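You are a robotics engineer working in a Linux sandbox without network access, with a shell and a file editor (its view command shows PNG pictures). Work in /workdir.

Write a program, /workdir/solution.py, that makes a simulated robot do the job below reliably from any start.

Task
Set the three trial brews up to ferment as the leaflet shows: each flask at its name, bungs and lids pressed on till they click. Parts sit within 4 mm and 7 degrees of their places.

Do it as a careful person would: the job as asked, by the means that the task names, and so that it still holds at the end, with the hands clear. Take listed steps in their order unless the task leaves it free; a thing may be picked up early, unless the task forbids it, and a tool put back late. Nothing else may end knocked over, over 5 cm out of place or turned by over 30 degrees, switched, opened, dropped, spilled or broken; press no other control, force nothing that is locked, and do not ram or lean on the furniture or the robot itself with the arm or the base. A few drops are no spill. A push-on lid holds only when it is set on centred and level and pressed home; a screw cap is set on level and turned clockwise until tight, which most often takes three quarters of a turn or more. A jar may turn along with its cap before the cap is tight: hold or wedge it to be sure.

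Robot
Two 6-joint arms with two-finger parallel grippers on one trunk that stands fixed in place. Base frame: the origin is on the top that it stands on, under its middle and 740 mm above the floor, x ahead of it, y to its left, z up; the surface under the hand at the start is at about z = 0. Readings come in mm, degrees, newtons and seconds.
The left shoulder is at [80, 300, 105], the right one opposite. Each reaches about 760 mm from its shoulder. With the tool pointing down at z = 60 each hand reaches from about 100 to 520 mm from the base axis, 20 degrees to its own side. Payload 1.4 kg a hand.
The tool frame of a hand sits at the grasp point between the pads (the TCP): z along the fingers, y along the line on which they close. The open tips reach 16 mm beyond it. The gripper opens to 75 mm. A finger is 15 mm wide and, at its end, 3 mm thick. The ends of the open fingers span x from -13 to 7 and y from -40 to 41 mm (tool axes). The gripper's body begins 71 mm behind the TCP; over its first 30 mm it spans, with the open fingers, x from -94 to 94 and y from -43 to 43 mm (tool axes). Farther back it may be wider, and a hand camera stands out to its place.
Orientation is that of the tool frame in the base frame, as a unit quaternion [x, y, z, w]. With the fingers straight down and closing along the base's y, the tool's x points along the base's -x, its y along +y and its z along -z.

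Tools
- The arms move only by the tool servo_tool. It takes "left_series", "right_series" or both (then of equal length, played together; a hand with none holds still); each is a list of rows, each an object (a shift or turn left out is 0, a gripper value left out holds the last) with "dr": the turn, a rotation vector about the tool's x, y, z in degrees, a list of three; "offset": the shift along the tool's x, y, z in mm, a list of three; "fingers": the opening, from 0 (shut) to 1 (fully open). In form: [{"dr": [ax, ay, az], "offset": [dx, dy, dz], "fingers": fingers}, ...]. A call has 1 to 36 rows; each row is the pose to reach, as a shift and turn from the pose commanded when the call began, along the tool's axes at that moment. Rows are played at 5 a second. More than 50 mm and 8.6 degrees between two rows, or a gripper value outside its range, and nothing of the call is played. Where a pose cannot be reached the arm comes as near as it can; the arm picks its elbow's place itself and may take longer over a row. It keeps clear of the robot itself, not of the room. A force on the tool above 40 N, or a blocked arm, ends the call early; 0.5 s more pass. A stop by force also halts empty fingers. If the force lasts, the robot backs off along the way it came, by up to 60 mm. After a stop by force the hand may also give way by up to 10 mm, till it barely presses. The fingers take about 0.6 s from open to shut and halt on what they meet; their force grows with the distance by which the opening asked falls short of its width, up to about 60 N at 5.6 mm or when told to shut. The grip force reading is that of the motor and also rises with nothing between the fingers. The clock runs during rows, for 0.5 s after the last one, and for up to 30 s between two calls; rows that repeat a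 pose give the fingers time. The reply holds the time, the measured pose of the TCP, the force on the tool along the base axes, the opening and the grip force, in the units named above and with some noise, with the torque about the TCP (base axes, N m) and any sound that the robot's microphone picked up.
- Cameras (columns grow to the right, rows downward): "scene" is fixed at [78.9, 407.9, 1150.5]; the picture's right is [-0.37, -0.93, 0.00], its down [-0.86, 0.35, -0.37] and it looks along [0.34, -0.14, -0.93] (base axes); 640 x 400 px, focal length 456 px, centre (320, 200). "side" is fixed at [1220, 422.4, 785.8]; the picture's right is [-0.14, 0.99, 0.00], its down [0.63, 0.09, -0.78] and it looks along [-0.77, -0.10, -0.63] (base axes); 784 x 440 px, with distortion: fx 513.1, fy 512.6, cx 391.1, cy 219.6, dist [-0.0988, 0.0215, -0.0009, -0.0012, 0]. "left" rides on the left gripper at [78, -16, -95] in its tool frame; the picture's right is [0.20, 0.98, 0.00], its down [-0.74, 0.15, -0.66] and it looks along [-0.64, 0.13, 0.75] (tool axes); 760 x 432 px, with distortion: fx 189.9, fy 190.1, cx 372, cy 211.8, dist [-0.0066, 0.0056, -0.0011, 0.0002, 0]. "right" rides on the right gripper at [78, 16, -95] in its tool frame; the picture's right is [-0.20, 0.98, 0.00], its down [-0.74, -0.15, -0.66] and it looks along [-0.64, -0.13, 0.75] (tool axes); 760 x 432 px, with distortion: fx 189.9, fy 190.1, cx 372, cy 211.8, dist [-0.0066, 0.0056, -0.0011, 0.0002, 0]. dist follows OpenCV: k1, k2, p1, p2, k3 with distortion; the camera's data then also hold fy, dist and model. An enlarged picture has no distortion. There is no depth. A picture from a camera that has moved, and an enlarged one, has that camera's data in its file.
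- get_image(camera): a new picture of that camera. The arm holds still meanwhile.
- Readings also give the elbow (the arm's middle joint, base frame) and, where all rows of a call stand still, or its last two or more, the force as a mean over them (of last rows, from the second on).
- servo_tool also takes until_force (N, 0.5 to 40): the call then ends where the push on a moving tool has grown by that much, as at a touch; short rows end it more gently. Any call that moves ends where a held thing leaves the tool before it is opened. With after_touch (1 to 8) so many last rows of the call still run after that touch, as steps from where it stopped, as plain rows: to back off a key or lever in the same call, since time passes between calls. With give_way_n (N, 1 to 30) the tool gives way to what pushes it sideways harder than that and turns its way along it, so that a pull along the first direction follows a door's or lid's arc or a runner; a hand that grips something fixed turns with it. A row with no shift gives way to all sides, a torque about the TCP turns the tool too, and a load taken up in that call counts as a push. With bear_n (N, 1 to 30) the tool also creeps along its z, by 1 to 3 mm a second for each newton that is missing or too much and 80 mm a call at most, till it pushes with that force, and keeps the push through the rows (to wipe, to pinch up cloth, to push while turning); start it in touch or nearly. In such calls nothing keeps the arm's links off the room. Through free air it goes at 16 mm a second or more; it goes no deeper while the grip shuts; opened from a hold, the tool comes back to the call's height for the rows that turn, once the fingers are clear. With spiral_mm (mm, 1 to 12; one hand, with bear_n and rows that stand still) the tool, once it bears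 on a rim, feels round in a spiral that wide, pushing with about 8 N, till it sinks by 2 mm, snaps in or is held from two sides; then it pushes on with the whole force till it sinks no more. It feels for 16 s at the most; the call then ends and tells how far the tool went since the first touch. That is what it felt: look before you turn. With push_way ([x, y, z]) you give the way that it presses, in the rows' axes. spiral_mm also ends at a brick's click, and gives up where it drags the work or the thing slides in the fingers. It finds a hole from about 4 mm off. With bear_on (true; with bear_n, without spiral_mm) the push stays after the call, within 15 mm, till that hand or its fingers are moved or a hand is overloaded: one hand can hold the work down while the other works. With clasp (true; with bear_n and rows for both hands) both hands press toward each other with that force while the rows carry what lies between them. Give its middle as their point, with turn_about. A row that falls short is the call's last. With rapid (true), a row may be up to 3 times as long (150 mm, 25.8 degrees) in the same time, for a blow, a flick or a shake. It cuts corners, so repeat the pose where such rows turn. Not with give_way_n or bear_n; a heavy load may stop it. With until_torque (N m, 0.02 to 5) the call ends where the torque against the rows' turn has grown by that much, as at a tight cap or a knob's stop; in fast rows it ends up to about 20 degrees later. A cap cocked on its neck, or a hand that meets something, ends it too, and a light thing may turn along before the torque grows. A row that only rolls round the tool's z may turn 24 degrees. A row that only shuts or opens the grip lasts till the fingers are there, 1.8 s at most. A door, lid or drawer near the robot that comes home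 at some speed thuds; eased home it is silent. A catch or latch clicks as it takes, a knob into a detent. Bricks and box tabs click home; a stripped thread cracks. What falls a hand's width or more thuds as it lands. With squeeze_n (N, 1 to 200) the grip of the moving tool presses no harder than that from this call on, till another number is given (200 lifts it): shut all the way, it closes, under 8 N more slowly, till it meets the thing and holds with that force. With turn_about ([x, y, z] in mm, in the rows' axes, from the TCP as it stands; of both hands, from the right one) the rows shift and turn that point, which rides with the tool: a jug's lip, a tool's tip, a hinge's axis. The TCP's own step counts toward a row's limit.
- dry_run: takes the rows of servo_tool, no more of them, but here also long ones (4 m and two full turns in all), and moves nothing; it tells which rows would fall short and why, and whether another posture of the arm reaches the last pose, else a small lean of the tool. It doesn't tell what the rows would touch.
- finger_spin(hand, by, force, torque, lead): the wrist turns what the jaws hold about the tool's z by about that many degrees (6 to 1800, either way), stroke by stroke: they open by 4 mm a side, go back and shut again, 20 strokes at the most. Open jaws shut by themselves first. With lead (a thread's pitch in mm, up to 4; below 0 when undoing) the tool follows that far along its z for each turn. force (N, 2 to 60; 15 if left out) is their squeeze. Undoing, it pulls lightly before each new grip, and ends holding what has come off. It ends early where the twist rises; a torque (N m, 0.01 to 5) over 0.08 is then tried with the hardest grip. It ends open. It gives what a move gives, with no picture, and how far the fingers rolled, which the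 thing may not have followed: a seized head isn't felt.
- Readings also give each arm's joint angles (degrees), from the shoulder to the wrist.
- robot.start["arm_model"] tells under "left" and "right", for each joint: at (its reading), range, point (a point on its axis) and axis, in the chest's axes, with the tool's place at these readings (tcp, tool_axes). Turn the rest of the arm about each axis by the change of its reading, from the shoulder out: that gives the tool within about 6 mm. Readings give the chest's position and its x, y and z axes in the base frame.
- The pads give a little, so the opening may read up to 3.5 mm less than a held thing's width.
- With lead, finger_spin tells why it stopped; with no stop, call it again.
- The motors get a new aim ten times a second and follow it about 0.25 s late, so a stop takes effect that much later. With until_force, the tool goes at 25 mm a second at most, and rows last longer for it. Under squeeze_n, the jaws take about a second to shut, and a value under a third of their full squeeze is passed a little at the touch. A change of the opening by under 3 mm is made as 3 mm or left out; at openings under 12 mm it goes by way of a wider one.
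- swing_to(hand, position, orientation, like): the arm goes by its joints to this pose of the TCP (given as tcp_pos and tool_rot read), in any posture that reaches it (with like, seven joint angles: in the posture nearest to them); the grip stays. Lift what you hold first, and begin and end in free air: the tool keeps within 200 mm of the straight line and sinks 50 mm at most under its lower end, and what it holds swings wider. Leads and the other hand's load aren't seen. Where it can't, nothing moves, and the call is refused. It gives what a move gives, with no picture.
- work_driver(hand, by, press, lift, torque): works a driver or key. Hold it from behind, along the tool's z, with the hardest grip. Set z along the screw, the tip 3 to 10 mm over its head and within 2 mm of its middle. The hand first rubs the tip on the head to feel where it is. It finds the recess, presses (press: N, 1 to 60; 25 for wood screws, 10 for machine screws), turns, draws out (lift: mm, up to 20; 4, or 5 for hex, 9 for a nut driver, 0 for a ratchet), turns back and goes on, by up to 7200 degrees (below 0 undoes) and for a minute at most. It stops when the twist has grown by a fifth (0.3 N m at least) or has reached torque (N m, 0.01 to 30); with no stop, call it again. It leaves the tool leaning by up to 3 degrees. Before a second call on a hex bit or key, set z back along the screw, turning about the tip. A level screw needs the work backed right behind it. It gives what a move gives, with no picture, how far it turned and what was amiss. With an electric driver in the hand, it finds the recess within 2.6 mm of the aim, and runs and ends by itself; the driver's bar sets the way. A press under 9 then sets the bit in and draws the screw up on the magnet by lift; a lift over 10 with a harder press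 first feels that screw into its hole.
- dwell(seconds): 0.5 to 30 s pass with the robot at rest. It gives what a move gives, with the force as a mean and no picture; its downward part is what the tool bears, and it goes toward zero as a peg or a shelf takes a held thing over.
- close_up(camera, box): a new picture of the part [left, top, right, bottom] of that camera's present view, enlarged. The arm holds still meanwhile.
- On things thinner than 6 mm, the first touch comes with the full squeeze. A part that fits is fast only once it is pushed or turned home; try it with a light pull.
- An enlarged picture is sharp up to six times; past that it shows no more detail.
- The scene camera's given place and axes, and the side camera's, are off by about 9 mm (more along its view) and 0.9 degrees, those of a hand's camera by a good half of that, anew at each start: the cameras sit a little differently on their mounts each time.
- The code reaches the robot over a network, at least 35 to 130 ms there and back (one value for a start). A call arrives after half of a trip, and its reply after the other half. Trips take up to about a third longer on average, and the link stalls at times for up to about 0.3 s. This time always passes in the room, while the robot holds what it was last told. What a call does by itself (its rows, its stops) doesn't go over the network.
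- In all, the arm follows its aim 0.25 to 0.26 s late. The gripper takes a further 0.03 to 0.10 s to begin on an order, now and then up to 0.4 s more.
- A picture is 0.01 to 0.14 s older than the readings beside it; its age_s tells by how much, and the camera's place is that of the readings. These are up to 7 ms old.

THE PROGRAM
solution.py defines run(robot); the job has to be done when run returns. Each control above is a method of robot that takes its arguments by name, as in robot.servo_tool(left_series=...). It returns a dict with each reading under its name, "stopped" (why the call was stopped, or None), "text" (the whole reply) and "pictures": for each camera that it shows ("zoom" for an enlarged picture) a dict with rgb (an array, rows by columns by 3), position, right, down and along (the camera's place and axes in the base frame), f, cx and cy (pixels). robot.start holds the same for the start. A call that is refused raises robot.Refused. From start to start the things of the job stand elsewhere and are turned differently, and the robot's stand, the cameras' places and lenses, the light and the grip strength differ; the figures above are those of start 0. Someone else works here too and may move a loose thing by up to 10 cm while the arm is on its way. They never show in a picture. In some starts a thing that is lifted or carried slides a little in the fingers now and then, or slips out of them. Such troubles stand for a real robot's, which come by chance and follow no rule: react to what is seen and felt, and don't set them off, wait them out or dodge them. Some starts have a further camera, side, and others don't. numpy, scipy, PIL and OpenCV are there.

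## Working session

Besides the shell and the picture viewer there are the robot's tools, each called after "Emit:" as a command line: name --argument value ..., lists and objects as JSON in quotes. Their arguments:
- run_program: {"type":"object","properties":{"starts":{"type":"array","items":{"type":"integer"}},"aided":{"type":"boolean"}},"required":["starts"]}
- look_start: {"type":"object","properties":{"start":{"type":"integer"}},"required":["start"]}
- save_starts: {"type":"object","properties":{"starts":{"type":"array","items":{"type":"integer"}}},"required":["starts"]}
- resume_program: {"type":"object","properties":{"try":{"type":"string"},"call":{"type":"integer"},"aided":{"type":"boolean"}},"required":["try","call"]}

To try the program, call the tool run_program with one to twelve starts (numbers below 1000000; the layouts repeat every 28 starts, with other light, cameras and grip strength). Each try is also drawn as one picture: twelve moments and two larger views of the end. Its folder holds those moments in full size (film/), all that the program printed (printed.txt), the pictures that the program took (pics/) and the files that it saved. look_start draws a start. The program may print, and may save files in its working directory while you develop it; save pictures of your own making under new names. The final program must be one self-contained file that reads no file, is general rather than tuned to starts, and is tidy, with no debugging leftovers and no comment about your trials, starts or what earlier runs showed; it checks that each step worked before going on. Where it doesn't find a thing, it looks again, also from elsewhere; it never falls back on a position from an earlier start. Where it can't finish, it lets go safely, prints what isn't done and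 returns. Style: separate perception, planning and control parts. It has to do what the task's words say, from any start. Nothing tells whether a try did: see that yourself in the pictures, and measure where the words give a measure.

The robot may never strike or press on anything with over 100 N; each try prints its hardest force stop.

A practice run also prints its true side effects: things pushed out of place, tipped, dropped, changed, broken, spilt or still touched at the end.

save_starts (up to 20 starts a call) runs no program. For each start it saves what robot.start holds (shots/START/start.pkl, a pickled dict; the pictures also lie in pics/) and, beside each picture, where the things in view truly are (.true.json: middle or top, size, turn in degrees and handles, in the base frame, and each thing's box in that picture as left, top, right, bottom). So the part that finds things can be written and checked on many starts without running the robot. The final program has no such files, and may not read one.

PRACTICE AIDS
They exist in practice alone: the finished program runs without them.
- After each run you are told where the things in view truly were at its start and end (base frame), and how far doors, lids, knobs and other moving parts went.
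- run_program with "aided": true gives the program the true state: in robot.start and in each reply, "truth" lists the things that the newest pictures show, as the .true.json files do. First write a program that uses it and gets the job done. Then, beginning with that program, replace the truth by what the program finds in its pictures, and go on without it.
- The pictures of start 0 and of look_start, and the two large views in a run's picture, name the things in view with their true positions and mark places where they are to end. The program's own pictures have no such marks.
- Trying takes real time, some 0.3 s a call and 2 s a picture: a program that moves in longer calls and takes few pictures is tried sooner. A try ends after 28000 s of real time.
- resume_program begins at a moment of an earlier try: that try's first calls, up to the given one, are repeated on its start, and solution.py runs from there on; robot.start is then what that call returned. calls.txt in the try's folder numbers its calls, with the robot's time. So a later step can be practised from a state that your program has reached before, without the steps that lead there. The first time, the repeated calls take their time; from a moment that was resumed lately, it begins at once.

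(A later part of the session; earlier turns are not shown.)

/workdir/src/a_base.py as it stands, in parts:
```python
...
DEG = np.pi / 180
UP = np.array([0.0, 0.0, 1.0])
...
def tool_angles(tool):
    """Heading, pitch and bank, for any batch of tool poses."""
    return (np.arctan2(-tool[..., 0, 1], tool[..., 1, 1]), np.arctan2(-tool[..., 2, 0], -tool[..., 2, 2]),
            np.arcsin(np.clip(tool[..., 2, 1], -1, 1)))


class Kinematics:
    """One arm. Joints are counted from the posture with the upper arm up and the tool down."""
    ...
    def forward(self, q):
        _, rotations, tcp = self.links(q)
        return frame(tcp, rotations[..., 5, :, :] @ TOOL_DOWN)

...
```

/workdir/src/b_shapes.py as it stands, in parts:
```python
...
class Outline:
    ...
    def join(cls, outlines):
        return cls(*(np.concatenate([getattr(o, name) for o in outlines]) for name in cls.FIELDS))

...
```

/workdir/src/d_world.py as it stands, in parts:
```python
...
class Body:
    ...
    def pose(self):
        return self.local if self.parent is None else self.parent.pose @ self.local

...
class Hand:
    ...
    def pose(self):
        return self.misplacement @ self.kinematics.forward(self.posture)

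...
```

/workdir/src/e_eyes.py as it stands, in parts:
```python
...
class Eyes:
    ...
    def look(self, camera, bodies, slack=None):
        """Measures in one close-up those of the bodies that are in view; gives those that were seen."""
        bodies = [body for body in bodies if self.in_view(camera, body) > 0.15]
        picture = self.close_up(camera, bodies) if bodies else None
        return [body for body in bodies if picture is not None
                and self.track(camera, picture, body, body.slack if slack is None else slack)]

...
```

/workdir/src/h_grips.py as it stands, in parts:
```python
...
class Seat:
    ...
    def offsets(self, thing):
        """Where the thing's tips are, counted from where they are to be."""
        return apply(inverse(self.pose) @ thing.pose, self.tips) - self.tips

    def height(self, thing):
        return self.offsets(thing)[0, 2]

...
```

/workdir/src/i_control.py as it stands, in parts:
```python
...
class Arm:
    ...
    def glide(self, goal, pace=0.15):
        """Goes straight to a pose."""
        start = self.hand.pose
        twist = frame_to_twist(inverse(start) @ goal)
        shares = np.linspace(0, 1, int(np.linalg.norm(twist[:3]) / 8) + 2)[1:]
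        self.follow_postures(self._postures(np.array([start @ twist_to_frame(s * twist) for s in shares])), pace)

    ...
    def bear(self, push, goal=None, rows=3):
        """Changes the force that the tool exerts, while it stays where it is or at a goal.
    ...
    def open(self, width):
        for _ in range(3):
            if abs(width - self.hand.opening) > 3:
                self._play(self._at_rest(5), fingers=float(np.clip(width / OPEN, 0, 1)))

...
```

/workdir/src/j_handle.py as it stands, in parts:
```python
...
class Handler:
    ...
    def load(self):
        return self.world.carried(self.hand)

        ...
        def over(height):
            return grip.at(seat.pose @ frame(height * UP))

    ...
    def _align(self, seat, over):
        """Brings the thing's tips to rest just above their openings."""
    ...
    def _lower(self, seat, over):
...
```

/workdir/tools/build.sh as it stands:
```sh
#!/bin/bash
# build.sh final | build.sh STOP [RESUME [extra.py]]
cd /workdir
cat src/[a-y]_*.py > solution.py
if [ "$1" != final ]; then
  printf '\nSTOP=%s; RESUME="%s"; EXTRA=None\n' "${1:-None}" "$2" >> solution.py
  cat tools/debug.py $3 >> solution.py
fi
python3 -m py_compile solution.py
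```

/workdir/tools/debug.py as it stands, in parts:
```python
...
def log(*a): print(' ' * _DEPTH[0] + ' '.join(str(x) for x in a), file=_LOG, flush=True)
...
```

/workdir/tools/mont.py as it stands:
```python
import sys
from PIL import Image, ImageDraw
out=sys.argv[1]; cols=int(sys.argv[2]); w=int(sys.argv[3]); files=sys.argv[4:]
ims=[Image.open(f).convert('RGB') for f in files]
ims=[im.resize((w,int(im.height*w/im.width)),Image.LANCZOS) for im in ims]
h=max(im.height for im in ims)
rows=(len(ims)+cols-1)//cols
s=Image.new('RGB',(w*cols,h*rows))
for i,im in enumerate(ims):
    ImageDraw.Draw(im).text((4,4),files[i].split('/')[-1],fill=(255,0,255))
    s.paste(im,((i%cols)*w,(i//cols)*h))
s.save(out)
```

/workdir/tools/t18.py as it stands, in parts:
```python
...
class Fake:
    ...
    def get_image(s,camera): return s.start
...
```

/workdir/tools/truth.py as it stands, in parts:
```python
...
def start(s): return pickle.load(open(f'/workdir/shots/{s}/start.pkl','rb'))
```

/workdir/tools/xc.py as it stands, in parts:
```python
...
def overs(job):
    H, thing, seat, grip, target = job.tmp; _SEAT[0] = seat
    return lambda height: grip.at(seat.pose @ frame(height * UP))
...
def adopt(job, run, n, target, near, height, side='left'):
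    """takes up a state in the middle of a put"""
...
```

```bash
cd /workdir/runs/033_start0/pics; python3 ../../../tools/mont.py /tmp/m.png 3 420 404_zoom.png 408_zoom.png 410_zoom.png 418_zoom.png $(ls *zoom.png | sed -n '27p;30p') ; ls *zoom.png | sed -n '20,45p' | tr '\n' ' '
```

```text
452_zoom.png 454_zoom.png 456_zoom.png 462_zoom.png 463_zoom.png 464_zoom.png 466_zoom.png 468_zoom.png 470_zoom.png 472_zoom.png 474_zoom.png 477_zoom.png 481_zoom.png 483_zoom.png 485_zoom.png 487_zoom.png 489_zoom.png 491_zoom.png 493_zoom.png 495_zoom.png 498_zoom.png 501_zoom.png 503_zoom.png 510_zoom.png 516_zoom.png 522_zoom.png 
```

View /tmp/m.png

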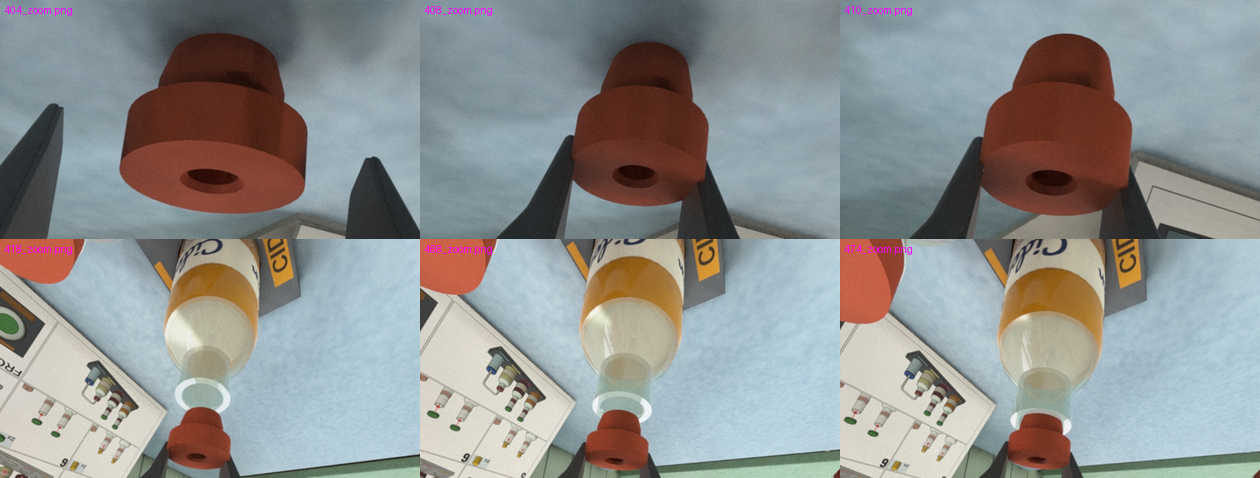

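```bash
cd /workdir; grep -H 'snap' runs/0{1,2}*/log.txt runs/0{1,2}*/printed.txt | cut -c1-220 | head -20; grep -n 'chose\|_press\|true' runs/031_start0/log.txt | head -12 | cut -c1-200; sed -n 30,52p runs/031_start0/log.txt | cut -c1-150
```

```text
runs/023_start0/log.txt:['heard: snap']
runs/023_start0/log.txt:   off [-0.8  1.   0.1] tilt [ 1.2 -1.1] F [-2.0, 1.0, 24.2] w 36.6 ([396.0, 161.0, 162.0], [147.0, 177.0]) ['heard: snap']
runs/025_start0/log.txt:   off [0.3 0.3 3.3] tilt [-0.3 -0.3] F [-0.5, 0.2, 17.5] w 40.6 q ['76', '76', '81', '79'] [([396.0, 163.0, 195.0], [153.0, 237.0]), ([393.0, 163.0, 203.0], [187.0, 219.0]), ([396.0, 163.0, 161.0
runs/028_start0/log.txt:   !! 260 ['heard: snap', 'stopped in row 4 (left hand): the force on the tool passed its limit at 40 N (the readings are from after the stop); the commanded pose is now the measured one']
runs/029_start0/log.txt:!! 274 ['heard: snap']
runs/029_start0/log.txt:       [([395.0, 162.0, 86.0], [8.0, 163.0]), ([395.0, 162.0, 161.0], [147.0, 175.0])] F [0.3, -1.1, 22.2] ['heard: snap']
2: chose ('bung', 'ginger') 1.18 [270.  -28.1]
40:  [251 t295] _press L on ginger 
55:  true [('ginger b', [393.0, 162.0, 86.0], [8.0, 163.0]), ('bored bu', [393.0, 162.0, 161.0], [147.0, 175.0])]
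58: chose ('bung', 'plum') 1.18 [ 161.6 -131.1]
89:  [295 t349] _press L on plum 
146:  true [('flask st', [441.0, 209.0, 12.0], [0.0, 24.0]), ('plum win', [473.0, 231.0, 86.0], [8.0, 163.0]), ('bored bu', [473.0, 230.0, 161.0], [147.0, 175.0])]
149: chose ('bung', 'cider') 1.1 [384.1 -10.5]
171: chose ('bung', 'cider') 1.11 [383.9  -7.9]
193: chose ('bung', 'cider') 1.12 [384.8  -8.4]
213: chose ('bung', 'cider') 1.11 [384.9  -8.7]
235: chose ('bung', 'cider') 1.1 [385.3  -8.6]
257: chose ('bung', 'cider') 1.09 [386.2  -7.8]
  [243] left ginger 65/65, bung 70/69 off [[1.6, 0.1, 27.9]] tilt [-0.7 -0. ] w 29.1
  [244] come_in miss [-1.5  1.  -1.3] z 205.4
  [245] left ginger 64/64, bung 69/69 off [[1.5, -0.9, 23.0]] tilt [-0.1  0.1] w 36.6
  [246] come_in miss [0.5 0.8 1. ] z 206.7
  [247] left ginger 65/65, bung 69/70 off [[-0.5, -0.6, 24.3]] tilt [-0.2 -0.4] w 36.7
  [247 t291] _lower L on ginger 
   [248] glide miss [ 0.1 -0.2 -0.3] z 200.4
   [249] left ginger 64/64, bung 72/72 off [[-0.5, -0.6, 18.1]] tilt [-0.2  0.3] w 36.7
   [250] glide miss [1.1 0.1 1.2] z 195.8
   [251] left ginger 62/62, bung 67/67 off [[-1.5, -0.2, 13.4]] tilt [ 0.2 -0. ] w 36.7
  [251 t295] _press L on ginger 
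   [253] bear -9.8 [386.3 155.1 195.4] F [-0.8, -0.5, 6.2]
   [254] left ginger 62/61, bung 67/68 off [[-1.4, 0.1, 13.0]] tilt [ 0.4 -0.2] w 36.7
   [255] bear -9.8 [384.9 156.2 195. ] F [1.7, -1.6, 9.3]
   [256] left ginger 64/63, bung 67/67 off [[-1.2, 0.1, 13.0]] tilt [ 0.3 -0.1] w 36.7
   [258] bear -16.8 [385.6 156.5 191.5] F [1.9, -0.8, 12.7]
   [259] left ginger 63/63, bung 69/69 off [[-0.9, -0.1, 9.3]] tilt [-0.3 -0.4] w 36.7
   [260] bear -22.4 [381.7 155.  185.2] F [5.1, -1.4, 17.7]
   [261] left ginger 59/59, bung 66/66 off [[1.4, -0.0, 4.1]] tilt [-0.9 -0.1] w 36.7
   !! 262 ['heard: snap']
   [262] bear -22.4 [384.7 158.1 181. ] F [2.2, -0.6, 20.0]
  [262 t306] _let_go L on ginger h-21/p35
   [263] bear 0.0 [386.  161.  183.1] F [1.1, -1.6, 4.1]
```

```bash
cd /workdir; grep -n '_press\|heard\|true\|FAIL put\|chose' runs/033_start0/log.txt | cut -c1-170 | tail -22; python3 - <<'EOF'
import json,glob
f=sorted(glob.glob('/workdir/shots/0/pics/*scene*.true.json'))[0]
d=json.load(open(f))
for t in (d if isinstance(d,list) else d.get('things',d)):
    if 'bung' in json.dumps(t) or 'flask' in json.dumps(t): print(json.dumps(t)[:420])
EOF
```

```text
101:  [431 t492] _press L on cider 
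147:  true [('cider fl', [554.0, 300.0, 86.0], [8.0, 163.0]), ('bored bu', [555.0, 299.0, 161.0], [147.0, 175.0])]
148:  FAIL put the bung doesn't sit as it should
151: chose ('bung', 'cider') 0.73 [546.4 295.7]
186:  [527 t595] _press L on cider 
208:  true [('cider fl', [555.0, 300.0, 86.0], [8.0, 163.0]), ('bored bu', [578.0, 296.0, 237.0], [215.0, 259.0])]
241:  true [('cider fl', [555.0, 300.0, 86.0], [8.0, 163.0]), ('bored bu', [565.0, 300.0, 259.0], [238.0, 280.0])]
242:  FAIL put the bung doesn't come to rest over its place
268:  true [('cider fl', [555.0, 300.0, 86.0], [8.0, 163.0]), ('bored bu', [565.0, 299.0, 258.0], [237.0, 279.0])]
269:  FAIL put the bung doesn't come to rest over its place
297: true [('cider fl', [555.0, 300.0, 86.0], [8.0, 163.0]), ('bored bu', [565.0, 298.0, 258.0], [237.0, 278.0])]
298: FAIL put the bung doesn't come to rest over its place
326: true [('cider fl', [555.0, 300.0, 86.0], [8.0, 163.0]), ('bored bu', [563.0, 301.0, 262.0], [241.0, 283.0])]
327: FAIL put the bung doesn't come to rest over its place
356: true [('cider fl', [555.0, 300.0, 86.0], [8.0, 163.0]), ('bored bu', [564.0, 299.0, 262.0], [242.0, 283.0])]
357: FAIL put the bung doesn't come to rest over its place
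386: true [('cider fl', [555.0, 300.0, 86.0], [8.0, 163.0]), ('bored bu', [564.0, 301.0, 258.0], [238.0, 279.0])]
387: FAIL put the bung doesn't come to rest over its place
416: true [('cider fl', [555.0, 300.0, 86.0], [8.0, 163.0]), ('bored bu', [565.0, 300.0, 258.0], [237.0, 278.0])]
417: FAIL put the bung doesn't come to rest over its place
445: true [('cider fl', [555.0, 300.0, 86.0], [8.0, 163.0]), ('bored bu', [563.0, 300.0, 263.0], [243.0, 284.0])]
446: FAIL put the bung doesn't come to rest over its place
{"name": "flask stand", "centre": [441.0, 209.0, 12.0], "size": [400.0, 110.0, 24.0], "yaw": -139.0, "tilt": 0, "foot_top_z": [0.0, 24.0], "box": [267, 169, 422, 270]}
{"name": "cider flask", "centre": [576.0, 471.0, 78.0], "size": [72.0, 72.0, 155.0], "yaw": -145.0, "tilt": 0, "foot_top_z": [0.0, 155.0], "box": [212, 178, 247, 220]}
{"name": "plum wine flask", "centre": [725.0, 341.0, 78.0], "size": [72.0, 72.0, 155.0], "yaw": -140.0, "tilt": 0, "foot_top_z": [0.0, 155.0], "box": [243, 111, 274, 158]}
{"name": "ginger beer flask", "centre": [659.0, 579.0, 78.0], "size": [72.0, 72.0, 155.0], "yaw": -106.0, "tilt": 0, "foot_top_z": [0.0, 155.0], "box": [161, 164, 200, 207]}
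{"name": "bored bung", "centre": [391.0, -5.0, 14.0], "size": [38.0, 38.0, 28.0], "yaw": -153.0, "tilt": 0, "foot_top_z": [0.0, 28.0], "box": [418, 196, 433, 211]}
{"name": "bored bung", "centre": [277.0, -21.0, 14.0], "size": [38.0, 38.0, 28.0], "yaw": -101.0, "tilt": 0, "foot_top_z": [0.0, 28.0], "box": [443, 232, 459, 247]}
{"name": "bored bung", "centre": [168.0, -124.0, 14.0], "size": [38.0, 38.0, 28.0], "yaw": -133.0, "tilt": 0, "foot_top_z": [0.0, 28.0], "box": [499, 256, 516, 272]}
```

```bash
cd /workdir; sed -n 200,225p runs/033_start0/log.txt | cut -c1-170; python3 - <<'EOF'
import re
L=open('/workdir/runs/033_start0/calls.txt').read().split('\n')
print(len(L)); 
for l in L[428:437]: print(l[:200])
EOF
cat runs/023_start0/log.txt | head -12 | cut -c1-170
```

```text
   [543] left cider 51/51, bung 70/70 off [[0.3, 0.1, 0.0]] tilt [ 0.1 -0.3] w 36.7
   [544] bear -29.4 [541.8 296.4 180.3] F [-4.2, -0.4, 25.5]
   [545] left cider 51/51, bung 67/67 off [[-0.5, -0.1, -0.1]] tilt [ 0.1 -0.2] w 36.7
   [546] bear -30.8 [541.5 295.5 180.4] F [-2.4, 1.8, 28.1]
   [547] left cider 53/53, bung 70/70 off [[-0.2, 0.7, 0.0]] tilt [ 0.1 -0.2] w 36.7
   [548] bear -11.2 [555.6 294.7 270.4] F [3.3, -1.3, 2.0]
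   [549] left cider 20/56, bung 74/74 off [[-20.2, -1.5, 83.9]] tilt [21.3  6.6] w 36.7
   FAIL bear the arm can't reach there
  true [('cider fl', [555.0, 300.0, 86.0], [8.0, 163.0]), ('bored bu', [578.0, 296.0, 237.0], [215.0, 259.0])]
 [549 t615] recover the arm can't reach there
  [550] glide miss [-11.4   1.2  94.4] z 313.9
 [550 t621] put L on cider
  leaving 0.97 h3/p35
  [551] round scene st ho tu gi 
  [553] round left 
  [555] round left 
  [556] scene cider 66/65 off [[-3.5, -3.2, 142.1]] tilt [21.7  5.4] w 36.7
  [557] side cider 64/64, bung 20/78 off [[-9.6, -6.9, 130.0]] tilt [19.9  5.2] w 36.7
  [558] left bung NO 13/35 off [[-9.8, -6.7, 130.5]] tilt [20.   5.2] w 36.7
  [559] scene cider 67/69 off [[-10.5, -7.2, 130.4]] tilt [19.8  5. ] w 36.7
  [560] side bung 72/72 off [[-10.5, -7.5, 130.4]] tilt [19.7  5. ] w 36.7
  [561] come_in miss [-12.1   2.5  86.3] z 308.8
  [562] left bung NO 12/35 off [[-2.1, -2.3, 121.7]] tilt [20.8  5.9] w 36.7
  [563] scene cider 85/85 off [[-2.5, -2.8, 121.7]] tilt [20.7  5.8] w 36.7
  [564] side bung 73/73 off [[-3.1, -0.8, 121.5]] tilt [20.7  5.6] w 36.7
  [565] come_in miss [-12.3  -2.   86.6] z 309.2
751
429 490.1 s close_up
430 492.2 s servo_tool
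431 492.3 s close_up
432 493.9 s servo_tool
433 495.3 s servo_tool
434 495.4 s close_up
435 496.9 s servo_tool
436 498.3 s servo_tool
437 498.4 s close_up
[202] glide miss [-0.8  0.4  0.1] dq [ 2 -3 -8 27  0  0] z 196.0
   off [ 1.2  0.4 15.2] tilt [-0.1  0.1] F [2.1, -2.0, 2.6] w 36.7 ([394.0, 161.0, 176.0], [162.0, 190.0]) []
[205] glide miss [-0.5 -0.6  1.1] dq [ -7   0 -25  25  -7   9] z 193.9
   off [ 1.   1.6 13.2] tilt [ 0.  -0.1] F [-0.1, 0.3, 2.6] w 36.7 ([394.0, 161.0, 174.0], [160.0, 188.0]) []
[208] glide miss [ 1.7 -0.7  3.8] dq [  5 -52   8 -75 -12  -7] z 193.6
   off [-2.2  1.  12.9] tilt [ 1.1 -0.1] F [-1.1, 0.3, 0.7] w 36.7 ([397.0, 160.0, 174.0], [160.0, 188.0]) []
[211] glide miss [ 1.4 -0.8  5.1] dq [ -1 -52 -23 -43  -3   1] z 192.9
   off [-1.9  1.  12.4] tilt [ 1.2 -0. ] F [-0.7, -0.1, 3.6] w 36.7 ([397.0, 161.0, 174.0], [159.0, 188.0]) []
[214] glide miss [ 1.6 -1.1  7.1] dq [ -2 -71 -37 -46  -8   4] z 192.9
   off [-2.1  0.9 12.3] tilt [ 1.5 -0.1] F [0.5, -1.2, 5.2] w 36.7 ([397.0, 160.0, 173.0], [159.0, 188.0]) []
[217] glide miss [ 1.7 -0.9  8.8] dq [  0 -95 -39 -54  -4   7] z 192.5
   off [-2.3  1.  12. ] tilt [ 1.9 -0.1] F [0.1, -0.7, 5.2] w 36.7 ([398.0, 160.0, 173.0], [158.0, 188.0]) []
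```

```bash
cd /workdir; cat runs/031_start0/printed.txt | cut -c1-300 | head; grep -n 'take L\|leaving' runs/031_start0/log.txt | head -6;  grep -n 'take L\|leaving' runs/028_start0/log.txt | head -12; cat > /tmp/x.py <<'EOF'
def run(robot):
    print(robot.start['text'])
    r=robot.get_image(camera='scene')
    print([(t['name'],t['centre'],t['yaw'],t['tilt']) for t in r['truth'] if 'bung' in t['name'] or 'flask' in t['name']])
EOF
cp /tmp/x.py solution.py
```

```text
<run_path>.Failure: too many tries
placed 6 calls 468 sim 530 real 352 wait 315 ["366 take: the bung isn't where it was", "383 take: the bung isn't where it was", "398 take: the bung isn't where it was", "415 take: the bung isn't where it was", "432 take: the bung isn't where it was", "449 take: the bung isn't where it was", "464 tak
4: [216 t0] take L bung h-60/p35
19:  leaving 0.99 h-21/p35
60: [266 t312] take L bung h-82/p35
73:  leaving 0.99 h-12/p35
151: [352 t403] take L bung h-33/p30
173: [370 t425] take L bung h-36/p30
4: [82 t0] take L ginger h10/p60
20:  leaving 0.85 h-27/p60
50: [125 t147] take L plum h1/p60
67:  leaving 0.8 h-26/p60
102: [172 t202] take L cider h19/p35
118:  leaving 0.99 h-4/p35
151: [216 t252] take L bung h-60/p35
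164:  leaving 0.99 h-26/p35
200:  leaving 0.99 h-27/p35
219:  leaving -1.0 h-15/p7
223:leaving 0.6 h-47/p7
225: leaving 0.6 h-47/p7
```

Emit:
resume_program --try "runs/033_start0" --call 546 --aided true

```text
start 0: the program ran to its end; ended at 613 s after 1 calls; force stops 0; side effects: tb bung is still touched; picture: runs/034_start0/film.png
truly, at the start (base frame, mm): flask stand middle [441.0, 209.0, 12.0], turned -139.0 degrees; cider flask middle [576.0, 471.0, 78.0], turned -145.0 degrees; plum wine flask middle [725.0, 341.0, 78.0], turned -140.0 degrees; ginger beer flask middle [659.0, 579.0, 78.0], turned -106.0 degrees; catch jar middle [628.0, 212.0, 58.0], turned -134.0 degrees; airlock cup middle [347.0, -98.0, 52.0], turned -99.0 degrees; airlock float middle [253.0, 36.0, 15.0], turned -136.0 degrees; airlock cup middle [335.0, -167.0, 52.0], turned -99.0 degrees; airlock float middle [94.0, 69.0, 15.0], turned -147.0 degrees; blow-off tube middle [370.0, -247.0, 88.0], turned 173.0 degrees; bored bung middle [391.0, -5.0, 14.0], turned -153.0 degrees; bored bung middle [277.0, -21.0, 14.0], turned -101.0 degrees; bored bung middle [168.0, -124.0, 14.0], turned -133.0 degrees; airlock lid middle [141.0, -39.0, 6.0], turned -133.0 degrees; airlock lid middle [128.0, -183.0, 6.0], turned -140.0 degrees; airlock holder middle [335.0, -172.0, 35.0], turned -99.0 degrees
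truly, at the end (base frame, mm): flask stand middle [441.0, 209.0, 12.0], turned -139.0 degrees; cider flask middle [555.0, 300.0, 85.0], turned -168.0 degrees; plum wine flask middle [473.0, 231.0, 86.0], turned -159.0 degrees; ginger beer flask middle [393.0, 162.0, 86.0], turned -151.0 degrees; catch jar middle [328.0, 103.0, 66.0], turned -170.0 degrees; airlock cup middle [347.0, -98.0, 52.0], turned -99.0 degrees; airlock float middle [253.0, 36.0, 15.0], turned -136.0 degrees; airlock cup middle [335.0, -167.0, 52.0], turned -99.0 degrees; airlock float middle [94.0, 69.0, 15.0], turned -147.0 degrees; blow-off tube middle [370.0, -247.0, 88.0], turned 173.0 degrees; bored bung middle [555.0, 299.0, 161.0], turned -134.0 degrees; bored bung middle [393.0, 162.0, 161.0], turned -61.0 degrees; bored bung middle [473.0, 231.0, 161.0], turned -69.0 degrees; airlock lid middle [141.0, -39.0, 6.0], turned -133.0 degrees; airlock lid middle [128.0, -183.0, 6.0], turned -140.0 degrees; airlock holder middle [335.0, -172.0, 35.0], turned -99.0 degrees
time_s: 612.6
left_tcp_pos: [549.6, 296.4, 172.8]
left_tool_rot: [0.014, 0.953, 0.002, 0.303]
left_force: [-1.1, 1.0, 29.3]
left_ft_torque: [-0.03, -0.09, -0.34]
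left_width: 36.7
left_finger_force: 41.7
left_joint angles: [0.5, 27.1, 0.0, 64.3, 53.3, 90.0, -1.2]
left_elbow: [200.1, 299.0, 340.0]
right_tcp_pos: [283.9, -223.1, 299.5]
right_tool_rot: [-0.152, 0.932, 0.034, 0.327]
right_force: [-0.8, -0.5, 0.5]
right_ft_torque: [0.02, -0.01, 0.02]
right_width: 75.0
right_finger_force: 0.0
right_joint angles: [21.3, -20.1, 0.0, 83.8, 78.1, 93.8, 1.5]
right_elbow: [-6.1, -326.1, 353.1]
left joints allow a turn about the tool's z of: [120.0, -120.0]
chest position: [0.1, 0.1, 105.0]
chest axes: [[1.0, 0.0, 0.0006], [0.0, 1.0, 0.0003], [-0.0006, -0.0003, 1.0]]
stops so far: 8
[('flask stand', [441.0, 209.0, 12.0], -139.0, 0), ('cider flask', [555.0, 300.0, 85.0], -168.0, 0), ('plum wine flask', [473.0, 231.0, 86.0], -159.0, 0), ('ginger beer flask', [393.0, 162.0, 86.0], -151.0, 0), ('bored bung', [555.0, 299.0, 161.0], -134.0, 0), ('bored bung', [393.0, 162.0, 161.0], -61.0, 0), ('bored bung', [473.0, 231.0, 161.0], -69.0, 0)]
```

```bash
cd /workdir; tail -1 runs/025_start0/calls.txt; tail -1 runs/028_start0/calls.txt; cat > solution.py <<'EOF'
def run(robot):
    pass
EOF
```

```text
370 474.4 s close_up
285 387.6 s get_image
```

Emit:
resume_program --try "runs/025_start0" --call 370

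```text
start 0: the program ran to its end; ended at 474 s after 0 calls; force stops 0; side effects: none; picture: runs/035_start0/film.png
truly, at the start (base frame, mm): flask stand middle [441.0, 209.0, 12.0], turned -139.0 degrees; cider flask middle [576.0, 471.0, 78.0], turned -145.0 degrees; plum wine flask middle [725.0, 341.0, 78.0], turned -140.0 degrees; ginger beer flask middle [659.0, 579.0, 78.0], turned -106.0 degrees; catch jar middle [628.0, 212.0, 58.0], turned -134.0 degrees; airlock cup middle [347.0, -98.0, 52.0], turned -99.0 degrees; airlock float middle [253.0, 36.0, 15.0], turned -136.0 degrees; airlock cup middle [335.0, -167.0, 52.0], turned -99.0 degrees; airlock float middle [94.0, 69.0, 15.0], turned -147.0 degrees; blow-off tube middle [370.0, -247.0, 88.0], turned 173.0 degrees; bored bung middle [391.0, -5.0, 14.0], turned -153.0 degrees; bored bung middle [277.0, -21.0, 14.0], turned -101.0 degrees; bored bung middle [168.0, -124.0, 14.0], turned -133.0 degrees; airlock lid middle [141.0, -39.0, 6.0], turned -133.0 degrees; airlock lid middle [128.0, -183.0, 6.0], turned -140.0 degrees; airlock holder middle [335.0, -172.0, 35.0], turned -99.0 degrees
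truly, at the end (base frame, mm): flask stand middle [441.0, 209.0, 12.0], turned -139.0 degrees; cider flask middle [555.0, 299.0, 86.0], turned -163.0 degrees; plum wine flask middle [473.0, 231.0, 86.0], turned -168.0 degrees; ginger beer flask middle [396.0, 163.0, 86.0], turned -145.0 degrees; catch jar middle [328.0, 102.0, 66.0], turned -163.0 degrees; airlock cup middle [396.0, 162.0, 195.0], turned -57.0 degrees; airlock float middle [393.0, 162.0, 203.0], turned -106.0 degrees; airlock cup middle [335.0, -167.0, 52.0], turned -99.0 degrees; airlock float middle [94.0, 69.0, 15.0], turned -147.0 degrees; blow-off tube middle [370.0, -247.0, 88.0], turned 173.0 degrees; bored bung middle [391.0, -5.0, 14.0], turned -153.0 degrees; bored bung middle [396.0, 163.0, 161.0], turned -55.0 degrees; bored bung middle [168.0, -124.0, 14.0], turned -133.0 degrees; airlock lid middle [396.0, 162.0, 235.0], turned -58.0 degrees; airlock lid middle [128.0, -183.0, 6.0], turned -140.0 degrees; airlock holder middle [335.0, -171.0, 35.0], turned -99.0 degrees
```

```bash
cd /workdir; python3 - <<'EOF'
exec(open('tools/dev.py').read())
k=Kinematics('left')
for run in ('022','023','024','025','028','029','031','033'):
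    try: M=pickle.load(open(f'runs/{run}_start0/moves.pkl','rb'))
    except Exception as e: print(run,'none'); continue
    out=[];last=None
    for m in M:
        if m['side']!='left': continue
        h=np.degrees(tool_angles(k.forward(m['read']))[0])
        if m['by']=='shut' or (m['by']=='open' and m['held']): out.append(f"{m['n']}{m['by']}:{m['held']}:{h:.0f}")
    print(run,' '.join(out[:12]))
EOF
```

```text
022 185shut:None:-60 204open:bung:-28
023 
024 244open:bung:-27 256shut:None:-70 290open:cup:-25
025 300shut:None:-54 319open:float:-25 334shut:None:-100 368open:lid:-25
028 95shut:None:10 123open:ginger:-28 137shut:None:1 170open:plum:-27 184shut:None:19 213open:cider:-4 226shut:None:-60
029 228shut:None:-60
031 228shut:None:-60 264open:bung:-21 276shut:None:-83 350open:bung:-14 364shut:None:-33 381shut:None:-37 396shut:None:-37 413shut:None:-37 430shut:None:-37 447shut:None:-37 462shut:None:-37
033 364shut:None:-33 396open:bung:-35 410shut:None:-9 493open:bung:5 507shut:None:-9
```

```bash
cd /workdir; cat > tools/x40.py <<'EOF'
def yaws(job):
    H, thing, seat, grip, target = job.tmp
    T = [t for t in SPY.truth if np.linalg.norm(np.array(t['centre'][:2]) - thing.pose[:2, 3]) < 30]
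    return [(t['name'][:5], t['yaw'], t['centre'][2]) for t in T]
def EXTRA(job):
    adopt(job, '033_start0', 524, ('bung', 'cider'), (384, -10), 18); SPY.n = 525
    H, thing, seat, grip, target = job.tmp; over = overs(job); H.arm.in_step = True
    log(yaws(job))
    h0 = grip.heading
    for turn_by in TURNS:
        grip.heading = h0 + turn_by * DEG
        H.arm.glide(over(26)); H.eyes.look(H.camera, [*seat.bases, thing])
        H._align(seat, over); H._lower(seat, over)
        for f in (10, 17):
            H.arm.bear(-f * UP, over(max(seat.height(thing), 0))); H.eyes.look(H.camera, [*seat.bases, thing])
        log('TURN', turn_by, yaws(job), round(seat.height(thing), 1)); print('TURN', turn_by, yaws(job), round(seat.height(thing), 1))
        if H.arm.link.clicks > 2: break
        H.arm.bear(0 * UP); H.arm.glide(over(26)); H.eyes.look(H.camera, [*seat.bases, thing])
TURNS = (-6, -12, -18, -28)
EOF
tools/build.sh None /workdir/runs/031_start0/ck_352.pkl "tools/xc.py tools/x40.py"
```

```text
(no output)
```

Emit:
resume_program --try "runs/033_start0" --call 525 --aided true

```text
start 0: the program ran to its end; ended at 677 s after 82 calls; force stops 0; side effects: tb bung is still touched; picture: runs/036_start0/film.png
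truly, at the start (base frame, mm): flask stand middle [441.0, 209.0, 12.0], turned -139.0 degrees; cider flask middle [576.0, 471.0, 78.0], turned -145.0 degrees; plum wine flask middle [725.0, 341.0, 78.0], turned -140.0 degrees; ginger beer flask middle [659.0, 579.0, 78.0], turned -106.0 degrees; catch jar middle [628.0, 212.0, 58.0], turned -134.0 degrees; airlock cup middle [347.0, -98.0, 52.0], turned -99.0 degrees; airlock float middle [253.0, 36.0, 15.0], turned -136.0 degrees; airlock cup middle [335.0, -167.0, 52.0], turned -99.0 degrees; airlock float middle [94.0, 69.0, 15.0], turned -147.0 degrees; blow-off tube middle [370.0, -247.0, 88.0], turned 173.0 degrees; bored bung middle [391.0, -5.0, 14.0], turned -153.0 degrees; bored bung middle [277.0, -21.0, 14.0], turned -101.0 degrees; bored bung middle [168.0, -124.0, 14.0], turned -133.0 degrees; airlock lid middle [141.0, -39.0, 6.0], turned -133.0 degrees; airlock lid middle [128.0, -183.0, 6.0], turned -140.0 degrees; airlock holder middle [335.0, -172.0, 35.0], turned -99.0 degrees
truly, at the end (base frame, mm): flask stand middle [441.0, 209.0, 12.0], turned -139.0 degrees; cider flask middle [553.0, 299.0, 86.0], turned -154.0 degrees; plum wine flask middle [473.0, 231.0, 86.0], turned -159.0 degrees; ginger beer flask middle [393.0, 162.0, 86.0], turned -151.0 degrees; catch jar middle [328.0, 103.0, 66.0], turned -170.0 degrees; airlock cup middle [347.0, -98.0, 52.0], turned -99.0 degrees; airlock float middle [253.0, 36.0, 15.0], turned -136.0 degrees; airlock cup middle [335.0, -167.0, 52.0], turned -99.0 degrees; airlock float middle [94.0, 69.0, 15.0], turned -147.0 degrees; blow-off tube middle [370.0, -247.0, 88.0], turned 173.0 degrees; bored bung middle [555.0, 299.0, 188.0], turned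 -165.0 degrees; bored bung middle [393.0, 162.0, 161.0], turned -61.0 degrees; bored bung middle [473.0, 231.0, 161.0], turned -69.0 degrees; airlock lid middle [141.0, -39.0, 6.0], turned -133.0 degrees; airlock lid middle [128.0, -183.0, 6.0], turned -140.0 degrees; airlock holder middle [335.0, -172.0, 35.0], turned -99.0 degrees
TURN -6 [('cider', -168.0, 86.0), ('bored', -143.0, 161.0)] 0.1
TURN -12 [('cider', -150.0, 86.0), ('bored', -150.0, 166.0)] 4.6
TURN -18 [('cider', -154.0, 86.0), ('bored', -155.0, 174.0)] 13.0
TURN -28 [('cider', -154.0, 86.0), ('bored', -165.0, 172.0)] 10.9
placed 0 calls 605 sim 677 real 355 wait 140 []
```

View /workdir/runs/036_start0/film.png

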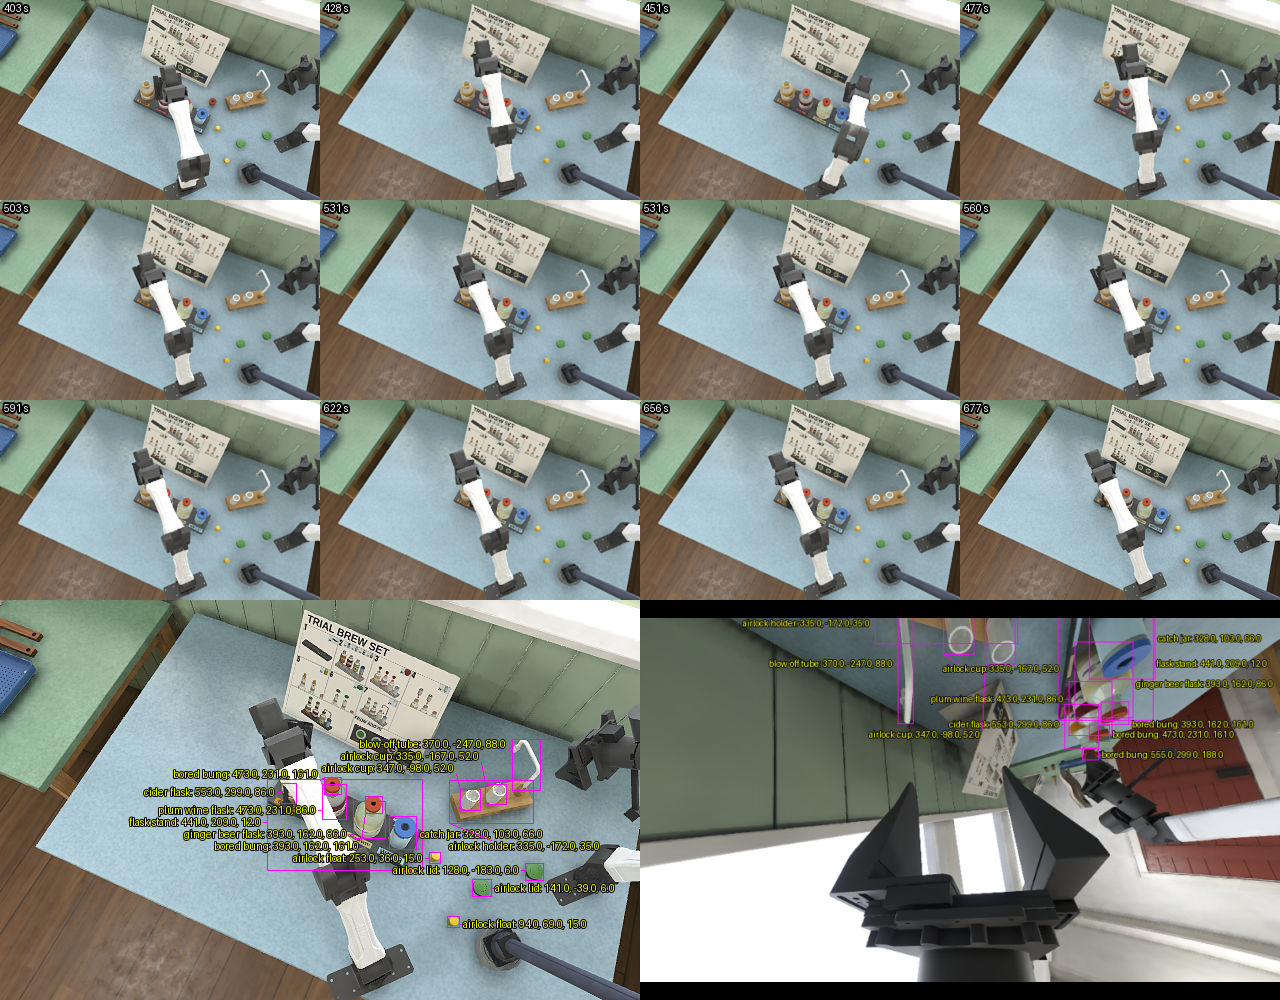

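```bash
cd /workdir; grep -v 'come_in\|glide' runs/036_start0/log.txt | grep -A9 '_lower' | cut -c1-130 | grep -v '^--' | head -60; ls /workdir /workdir/notes* 2>/dev/null
```

```text
[534 t602] _lower L on cider 
 [536] left cider 55/55, bung 67/67 off [[0.6, 0.4, 11.1]] tilt [-0.2 -0.1] w 36.7
[538] bear -10.0 [543.1 294.9 181.2] F [-2.0, 0.2, 2.6]
[539] left cider 50/49, bung 66/69 off [[0.9, 0.3, 0.4]] tilt [-1.1 -0.4] w 36.7
[541] bear -17.0 [541.5 297.2 180.2] F [-1.8, 1.3, 12.9]
[542] left cider 49/48, bung 67/68 off [[0.7, 0.2, 0.1]] tilt [0.2 0. ] w 36.7
TURN -6 [('cider', -168.0, 86.0), ('bored', -143.0, 161.0)] 0.1
[543] bear 0.0 [542.2 298.7 182.8] F [4.3, 0.2, 2.8]
[545] left cider 60/60, bung 72/72 off [[-0.9, 0.2, 24.6]] tilt [ 0.3 -0.1] w 36.7
[547] left cider 62/62, bung 78/78 off [[-1.3, 0.5, 27.4]] tilt [0.4 0. ] w 36.7
[552 t620] _lower L on cider 
 [554] left cider 61/61, bung 75/75 off [[-0.2, 0.2, 20.4]] tilt [-0.4 -0. ] w 36.7
 [556] left cider 59/59, bung 70/70 off [[-0.4, -0.1, 11.6]] tilt [-0.   0.1] w 36.7
[558] bear -10.0 [542.9 297.7 187.5] F [-1.8, -0.4, 5.3]
[559] left cider 58/58, bung 66/66 off [[0.1, -0.1, 6.5]] tilt [-0.3  0.1] w 36.7
[561] bear -17.0 [542.  296.6 185.2] F [1.2, 0.3, 16.7]
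[562] left cider 57/57, bung 66/66 off [[0.1, -0.1, 4.6]] tilt [-0.1  0.2] w 36.7
TURN -12 [('cider', -150.0, 86.0), ('bored', -150.0, 166.0)] 4.6
[563] bear 0.0 [542.7 296.3 186.4] F [-2.8, 0.3, -0.2]
[565] left cider 60/60, bung 65/65 off [[2.2, 0.8, 9.5]] tilt [-2.3 -0.6] w 36.7
[577 t647] _lower L on cider 
 [579] left cider 61/61, bung 71/71 off [[-0.4, -0.1, 13.0]] tilt [0.2 0.2] w 36.7
[581] bear -10.0 [542.6 294.9 194.2] F [-4.8, 0.3, 4.6]
[582] left cider 60/60, bung 72/72 off [[-0.5, -0.3, 12.8]] tilt [ 0.1 -0. ] w 36.7
[583] bear -17.0 [541.7 298.2 194.4] F [1.2, -0.3, 15.6]
[584] left cider 62/62, bung 73/73 off [[-0.2, -0.3, 13.0]] tilt [ 0.3 -0.1] w 36.7
TURN -18 [('cider', -154.0, 86.0), ('bored', -155.0, 174.0)] 13.0
[585] bear 0.0 [542.2 297.  195.9] F [-0.5, -0.2, -0.6]
[587] left cider 63/63, bung 77/77 off [[-1.9, -0.7, 28.6]] tilt [0.8 0.3] w 36.7
[589] left cider 66/66, bung 77/77 off [[-2.4, -0.3, 27.7]] tilt [0.6 0.2] w 36.7
[593 t664] _lower L on cider 
 [595] left cider 61/61, bung 76/76 off [[-0.9, -0.8, 21.1]] tilt [0. 0.] w 36.7
 [597] left cider 60/60, bung 73/73 off [[-1.3, -1.2, 13.9]] tilt [0.1 0.2] w 36.7
[599] bear -10.0 [544.9 297.4 192.8] F [0.8, 0.4, 6.6]
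[600] left cider 60/60, bung 74/74 off [[-1.6, -1.4, 10.9]] tilt [-0.2  0.2] w 36.7
[601] bear -17.0 [543.8 297.5 192.3] F [0.0, 0.8, 15.3]
[602] left cider 60/60, bung 76/76 off [[-1.2, -1.8, 10.9]] tilt [-0.1  0.4] w 36.7
TURN -28 [('cider', -154.0, 86.0), ('bored', -165.0, 172.0)] 10.9
[603] bear 0.0 [544.2 298.1 195.7] F [-4.8, -0.5, -3.0]
[605] left cider 64/64, bung 74/74 off [[-2.9, -0.8, 26.6]] tilt [0.6 0.5] w 36.7
/workdir:
__pycache__
out
pics
runs
shots
solution.py
src
start0
tools
```

```bash
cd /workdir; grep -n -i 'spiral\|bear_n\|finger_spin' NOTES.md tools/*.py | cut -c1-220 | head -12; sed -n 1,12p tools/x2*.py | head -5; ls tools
```

```text
def EXTRA(job):
    out = []
    hand = job.world.hands['left']; H = job.handlers[hand]; arm = H.arm
    for kind in ('bung', 'lid', 'float', 'cup'):
        tabs = [(t, job.planner.taking(hand, t)) for t in job.world.all(kind)]
build.sh
cam.py
debug.py
dev.py
e1.py
e2.py
e3.py
e4.py
fitarm.py
fitstand.py
geo.py
k0.py
kin.py
lab.py
mont.py
sub.py
t1.py
t10.py
t11.py
t12.py
t13.py
t14.py
t15.py
t16.py
t17.py
t18.py
t19.py
t2.py
t20.py
t21.py
t22.py
t23.py
t24.py
t25.py
t26.py
t3.py
t4.py
t5.py
t6.py
t7.py
t8.py
t9.py
truth.py
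x1.py
x10.py
x11.py
x12.py
x2.py
x3.py
x4.py
x40.py
x5.py
x6.py
x7.py
x8.py
x9.py
xc.py
```

```bash
cd /workdir; cat > tools/x41.py <<'EOF'
def yaws(job):
    H, thing, seat, grip, target = job.tmp
    T = [t for t in SPY.truth if np.linalg.norm(np.array(t['centre'][:2]) - thing.pose[:2, 3]) < 30]
    return [(t['name'][:5], t['yaw'], t['centre'][2]) for t in T]
def EXTRA(job):
    adopt(job, '033_start0', 524, ('bung', 'cider'), (384, -10), 18); SPY.n = 525
    H, thing, seat, grip, target = job.tmp; over = overs(job); H.arm.in_step = True
    h0 = grip.heading; c0 = H.arm.link.clicks
    H._lower(seat, over)
    for f, turn_by in [(10, 0), (10, -5), (10, -10), (10, -15), (10, -20), (10, -28), (17, -28), (24, -28), (28, -28)]:
        grip.heading = h0 + turn_by * DEG
        H.arm.bear(-f * UP, over(max(seat.height(thing), 0))); H.eyes.look(H.camera, [*seat.bases, thing])
        print('TURN', f, turn_by, yaws(job), seat.offsets(thing), H.arm.link.clicks - c0)
        if H.arm.link.clicks > c0: break
EOF
tools/build.sh None /workdir/runs/031_start0/ck_352.pkl "tools/xc.py tools/x41.py"
```

```text
(no output)
```

Emit:
resume_program --try "runs/033_start0" --call 525 --aided true

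```text
start 0: the program ran to its end; ended at 605 s after 15 calls; force stops 0; side effects: tb bung is still touched; picture: runs/037_start0/film.png
truly, at the start (base frame, mm): flask stand middle [441.0, 209.0, 12.0], turned -139.0 degrees; cider flask middle [576.0, 471.0, 78.0], turned -145.0 degrees; plum wine flask middle [725.0, 341.0, 78.0], turned -140.0 degrees; ginger beer flask middle [659.0, 579.0, 78.0], turned -106.0 degrees; catch jar middle [628.0, 212.0, 58.0], turned -134.0 degrees; airlock cup middle [347.0, -98.0, 52.0], turned -99.0 degrees; airlock float middle [253.0, 36.0, 15.0], turned -136.0 degrees; airlock cup middle [335.0, -167.0, 52.0], turned -99.0 degrees; airlock float middle [94.0, 69.0, 15.0], turned -147.0 degrees; blow-off tube middle [370.0, -247.0, 88.0], turned 173.0 degrees; bored bung middle [391.0, -5.0, 14.0], turned -153.0 degrees; bored bung middle [277.0, -21.0, 14.0], turned -101.0 degrees; bored bung middle [168.0, -124.0, 14.0], turned -133.0 degrees; airlock lid middle [141.0, -39.0, 6.0], turned -133.0 degrees; airlock lid middle [128.0, -183.0, 6.0], turned -140.0 degrees; airlock holder middle [335.0, -172.0, 35.0], turned -99.0 degrees
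truly, at the end (base frame, mm): flask stand middle [441.0, 209.0, 12.0], turned -139.0 degrees; cider flask middle [554.0, 298.0, 86.0], turned -156.0 degrees; plum wine flask middle [473.0, 231.0, 86.0], turned -159.0 degrees; ginger beer flask middle [393.0, 162.0, 86.0], turned -151.0 degrees; catch jar middle [328.0, 103.0, 66.0], turned -170.0 degrees; airlock cup middle [347.0, -98.0, 52.0], turned -99.0 degrees; airlock float middle [253.0, 36.0, 15.0], turned -136.0 degrees; airlock cup middle [335.0, -167.0, 52.0], turned -99.0 degrees; airlock float middle [94.0, 69.0, 15.0], turned -147.0 degrees; blow-off tube middle [370.0, -247.0, 88.0], turned 173.0 degrees; bored bung middle [554.0, 298.0, 161.0], turned -156.0 degrees; bored bung middle [393.0, 162.0, 161.0], turned -61.0 degrees; bored bung middle [473.0, 231.0, 161.0], turned -69.0 degrees; airlock lid middle [141.0, -39.0, 6.0], turned -133.0 degrees; airlock lid middle [128.0, -183.0, 6.0], turned -140.0 degrees; airlock holder middle [335.0, -172.0, 35.0], turned -99.0 degrees
TURN 10 0 [('cider', -168.0, 86.0), ('bored', -137.0, 161.0)] [[0.9 0.1 0.4]] 0
TURN 10 -5 [('cider', -168.0, 86.0), ('bored', -141.0, 161.0)] [[ 0.1 -1.3  0.1]] 0
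TURN 10 -10 [('cider', -168.0, 86.0), ('bored', -146.0, 161.0)] [[-0.2 -1.3 -0.1]] 0
TURN 10 -15 [('cider', -168.0, 86.0), ('bored', -151.0, 161.0)] [[-0.6 -1.1 -0.4]] 0
TURN 10 -20 [('cider', -156.0, 86.0), ('bored', -156.0, 161.0)] [[-0.1 -0.2 -0.3]] 1
placed 0 calls 538 sim 605 real 24 wait 22 []
```

```bash
cd /workdir; python3 - <<'EOF'
exec(open('tools/dev.py').read())
np.set_printoptions(precision=1)
k=Kinematics('left')
M=pickle.load(open('runs/033_start0/moves.pkl','rb'))
for m in M:
    if 368<m['n']<383 or 446<m['n']<453 or 531<m['n']<551:
        print(m['n'],m['by'][:6],'read',np.degrees(m['read']),k.forward(m['read'])[:3,3],'cmd',np.degrees(m['cmds'][-1]),k.forward(m['cmds'][-1])[:3,3],m['push'][2].round())
EOF
```

```text
369 follow read [ -9.6  33.5 -48.  -22.2  -1.8  -3. ] [549.  214.7 225.8] cmd [ -9.5  34.1 -48.7 -21.8  -1.7  -2.9] [550.1 214.9 224.3] 0.0
371 follow read [  0.3  39.7 -61.  -12.5  -1.   -2.4] [552.4 301.2 229.1] cmd [  0.4  39.  -60.9 -12.9  -0.8  -1.9] [552.1 303.  234.7] 0.0
382 follow read [-41.4  31.9 -25.7 -37.8   4.9  10.8] [438.  -25.4 135.3] cmd [-41.7  31.1 -26.1 -37.9   5.2  10.6] [438.  -27.4 144. ] 0.0
448 bear read [ -0.3  26.6 -25.  -37.3   0.6  -1.7] [549.3 300.5 173.6] cmd [ -0.2  36.2 -17.8 -21.1  -0.7  -4. ] [454.7 299.4  55.1] -29.0
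452 bear read [ -1.4  25.4 -25.5 -38.    5.    4. ] [551.7 299.2 187.9] cmd [ -1.4  27.3 -24.2 -35.    4.    3. ] [538.6 297.8 159.6] -11.0
532 bear read [  0.3  26.  -26.2 -36.5  -2.2  -4.8] [549.  299.9 184.4] cmd [  0.2  31.4 -22.3 -27.6  -1.6  -4.8] [503.6 300.7 108.5] -17.0
534 bear read [  0.4  26.3 -25.9 -36.5  -2.2  -4.8] [548.5 300.4 179.4] cmd [  0.3  34.  -20.5 -24.5  -1.5  -4.8] [482.7 301.8  80.3] -22.0
536 bear read [  0.2  26.8 -25.7 -36.5  -2.2  -4.7] [548.5 299.  174.8] cmd [  0.3  35.3 -19.8 -21.9  -1.4  -4.8] [467.7 301.9  68.6] -27.0
538 bear read [ -0.4  26.5 -25.  -37.1  -0.2  -1.5] [548.5 297.4 173.8] cmd [ -0.7  36.  -18.8 -21.5   0.8   0. ] [461.3 297.7  60.4] -28.0
540 bear read [  0.7  27.  -25.8 -36.5  -4.   -7.4] [549.4 299.9 173.6] cmd [  0.9  36.5 -19.7 -21.   -3.8  -9.5] [463.2 302.3  60.6] -28.0
542 bear read [ -0.4  27.  -25.6 -36.7  -0.2  -1.4] [549.1 297.4 173.1] cmd [ -0.8  36.6 -18.5 -20.7   1.3   0.9] [456.  297.6  56. ] -29.0
544 bear read [  0.8  27.3 -26.1 -36.4  -4.6  -8.3] [550.2 300.  173. ] cmd [  1.   37.1 -19.4 -20.2  -4.1 -10.5] [458.2 302.9  56.1] -29.0
546 bear read [ -0.5  27.1 -25.7 -36.7   0.   -1.2] [549.5 296.4 172.7] cmd [ -0.8  37.1 -18.2 -19.9   1.3   0.9] [450.7 297.7  51.8] -31.0
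548 bear read [  0.5  14.4 -17.9 -54.   -4.3  -5.5] [565.7 296.3 269.5] cmd [  0.1  29.7 -23.5 -30.9  -1.8  -4.8] [521.6 299.  130.9] -11.0
550 follow read [  1.1  10.6 -23.  -47.9  -4.6  -5.7] [541.7 299.9 318.4] cmd [  0.   33.5 -39.8 -19.4  -1.5  -4.5] [527.3 299.3 175.6] -11.0
```

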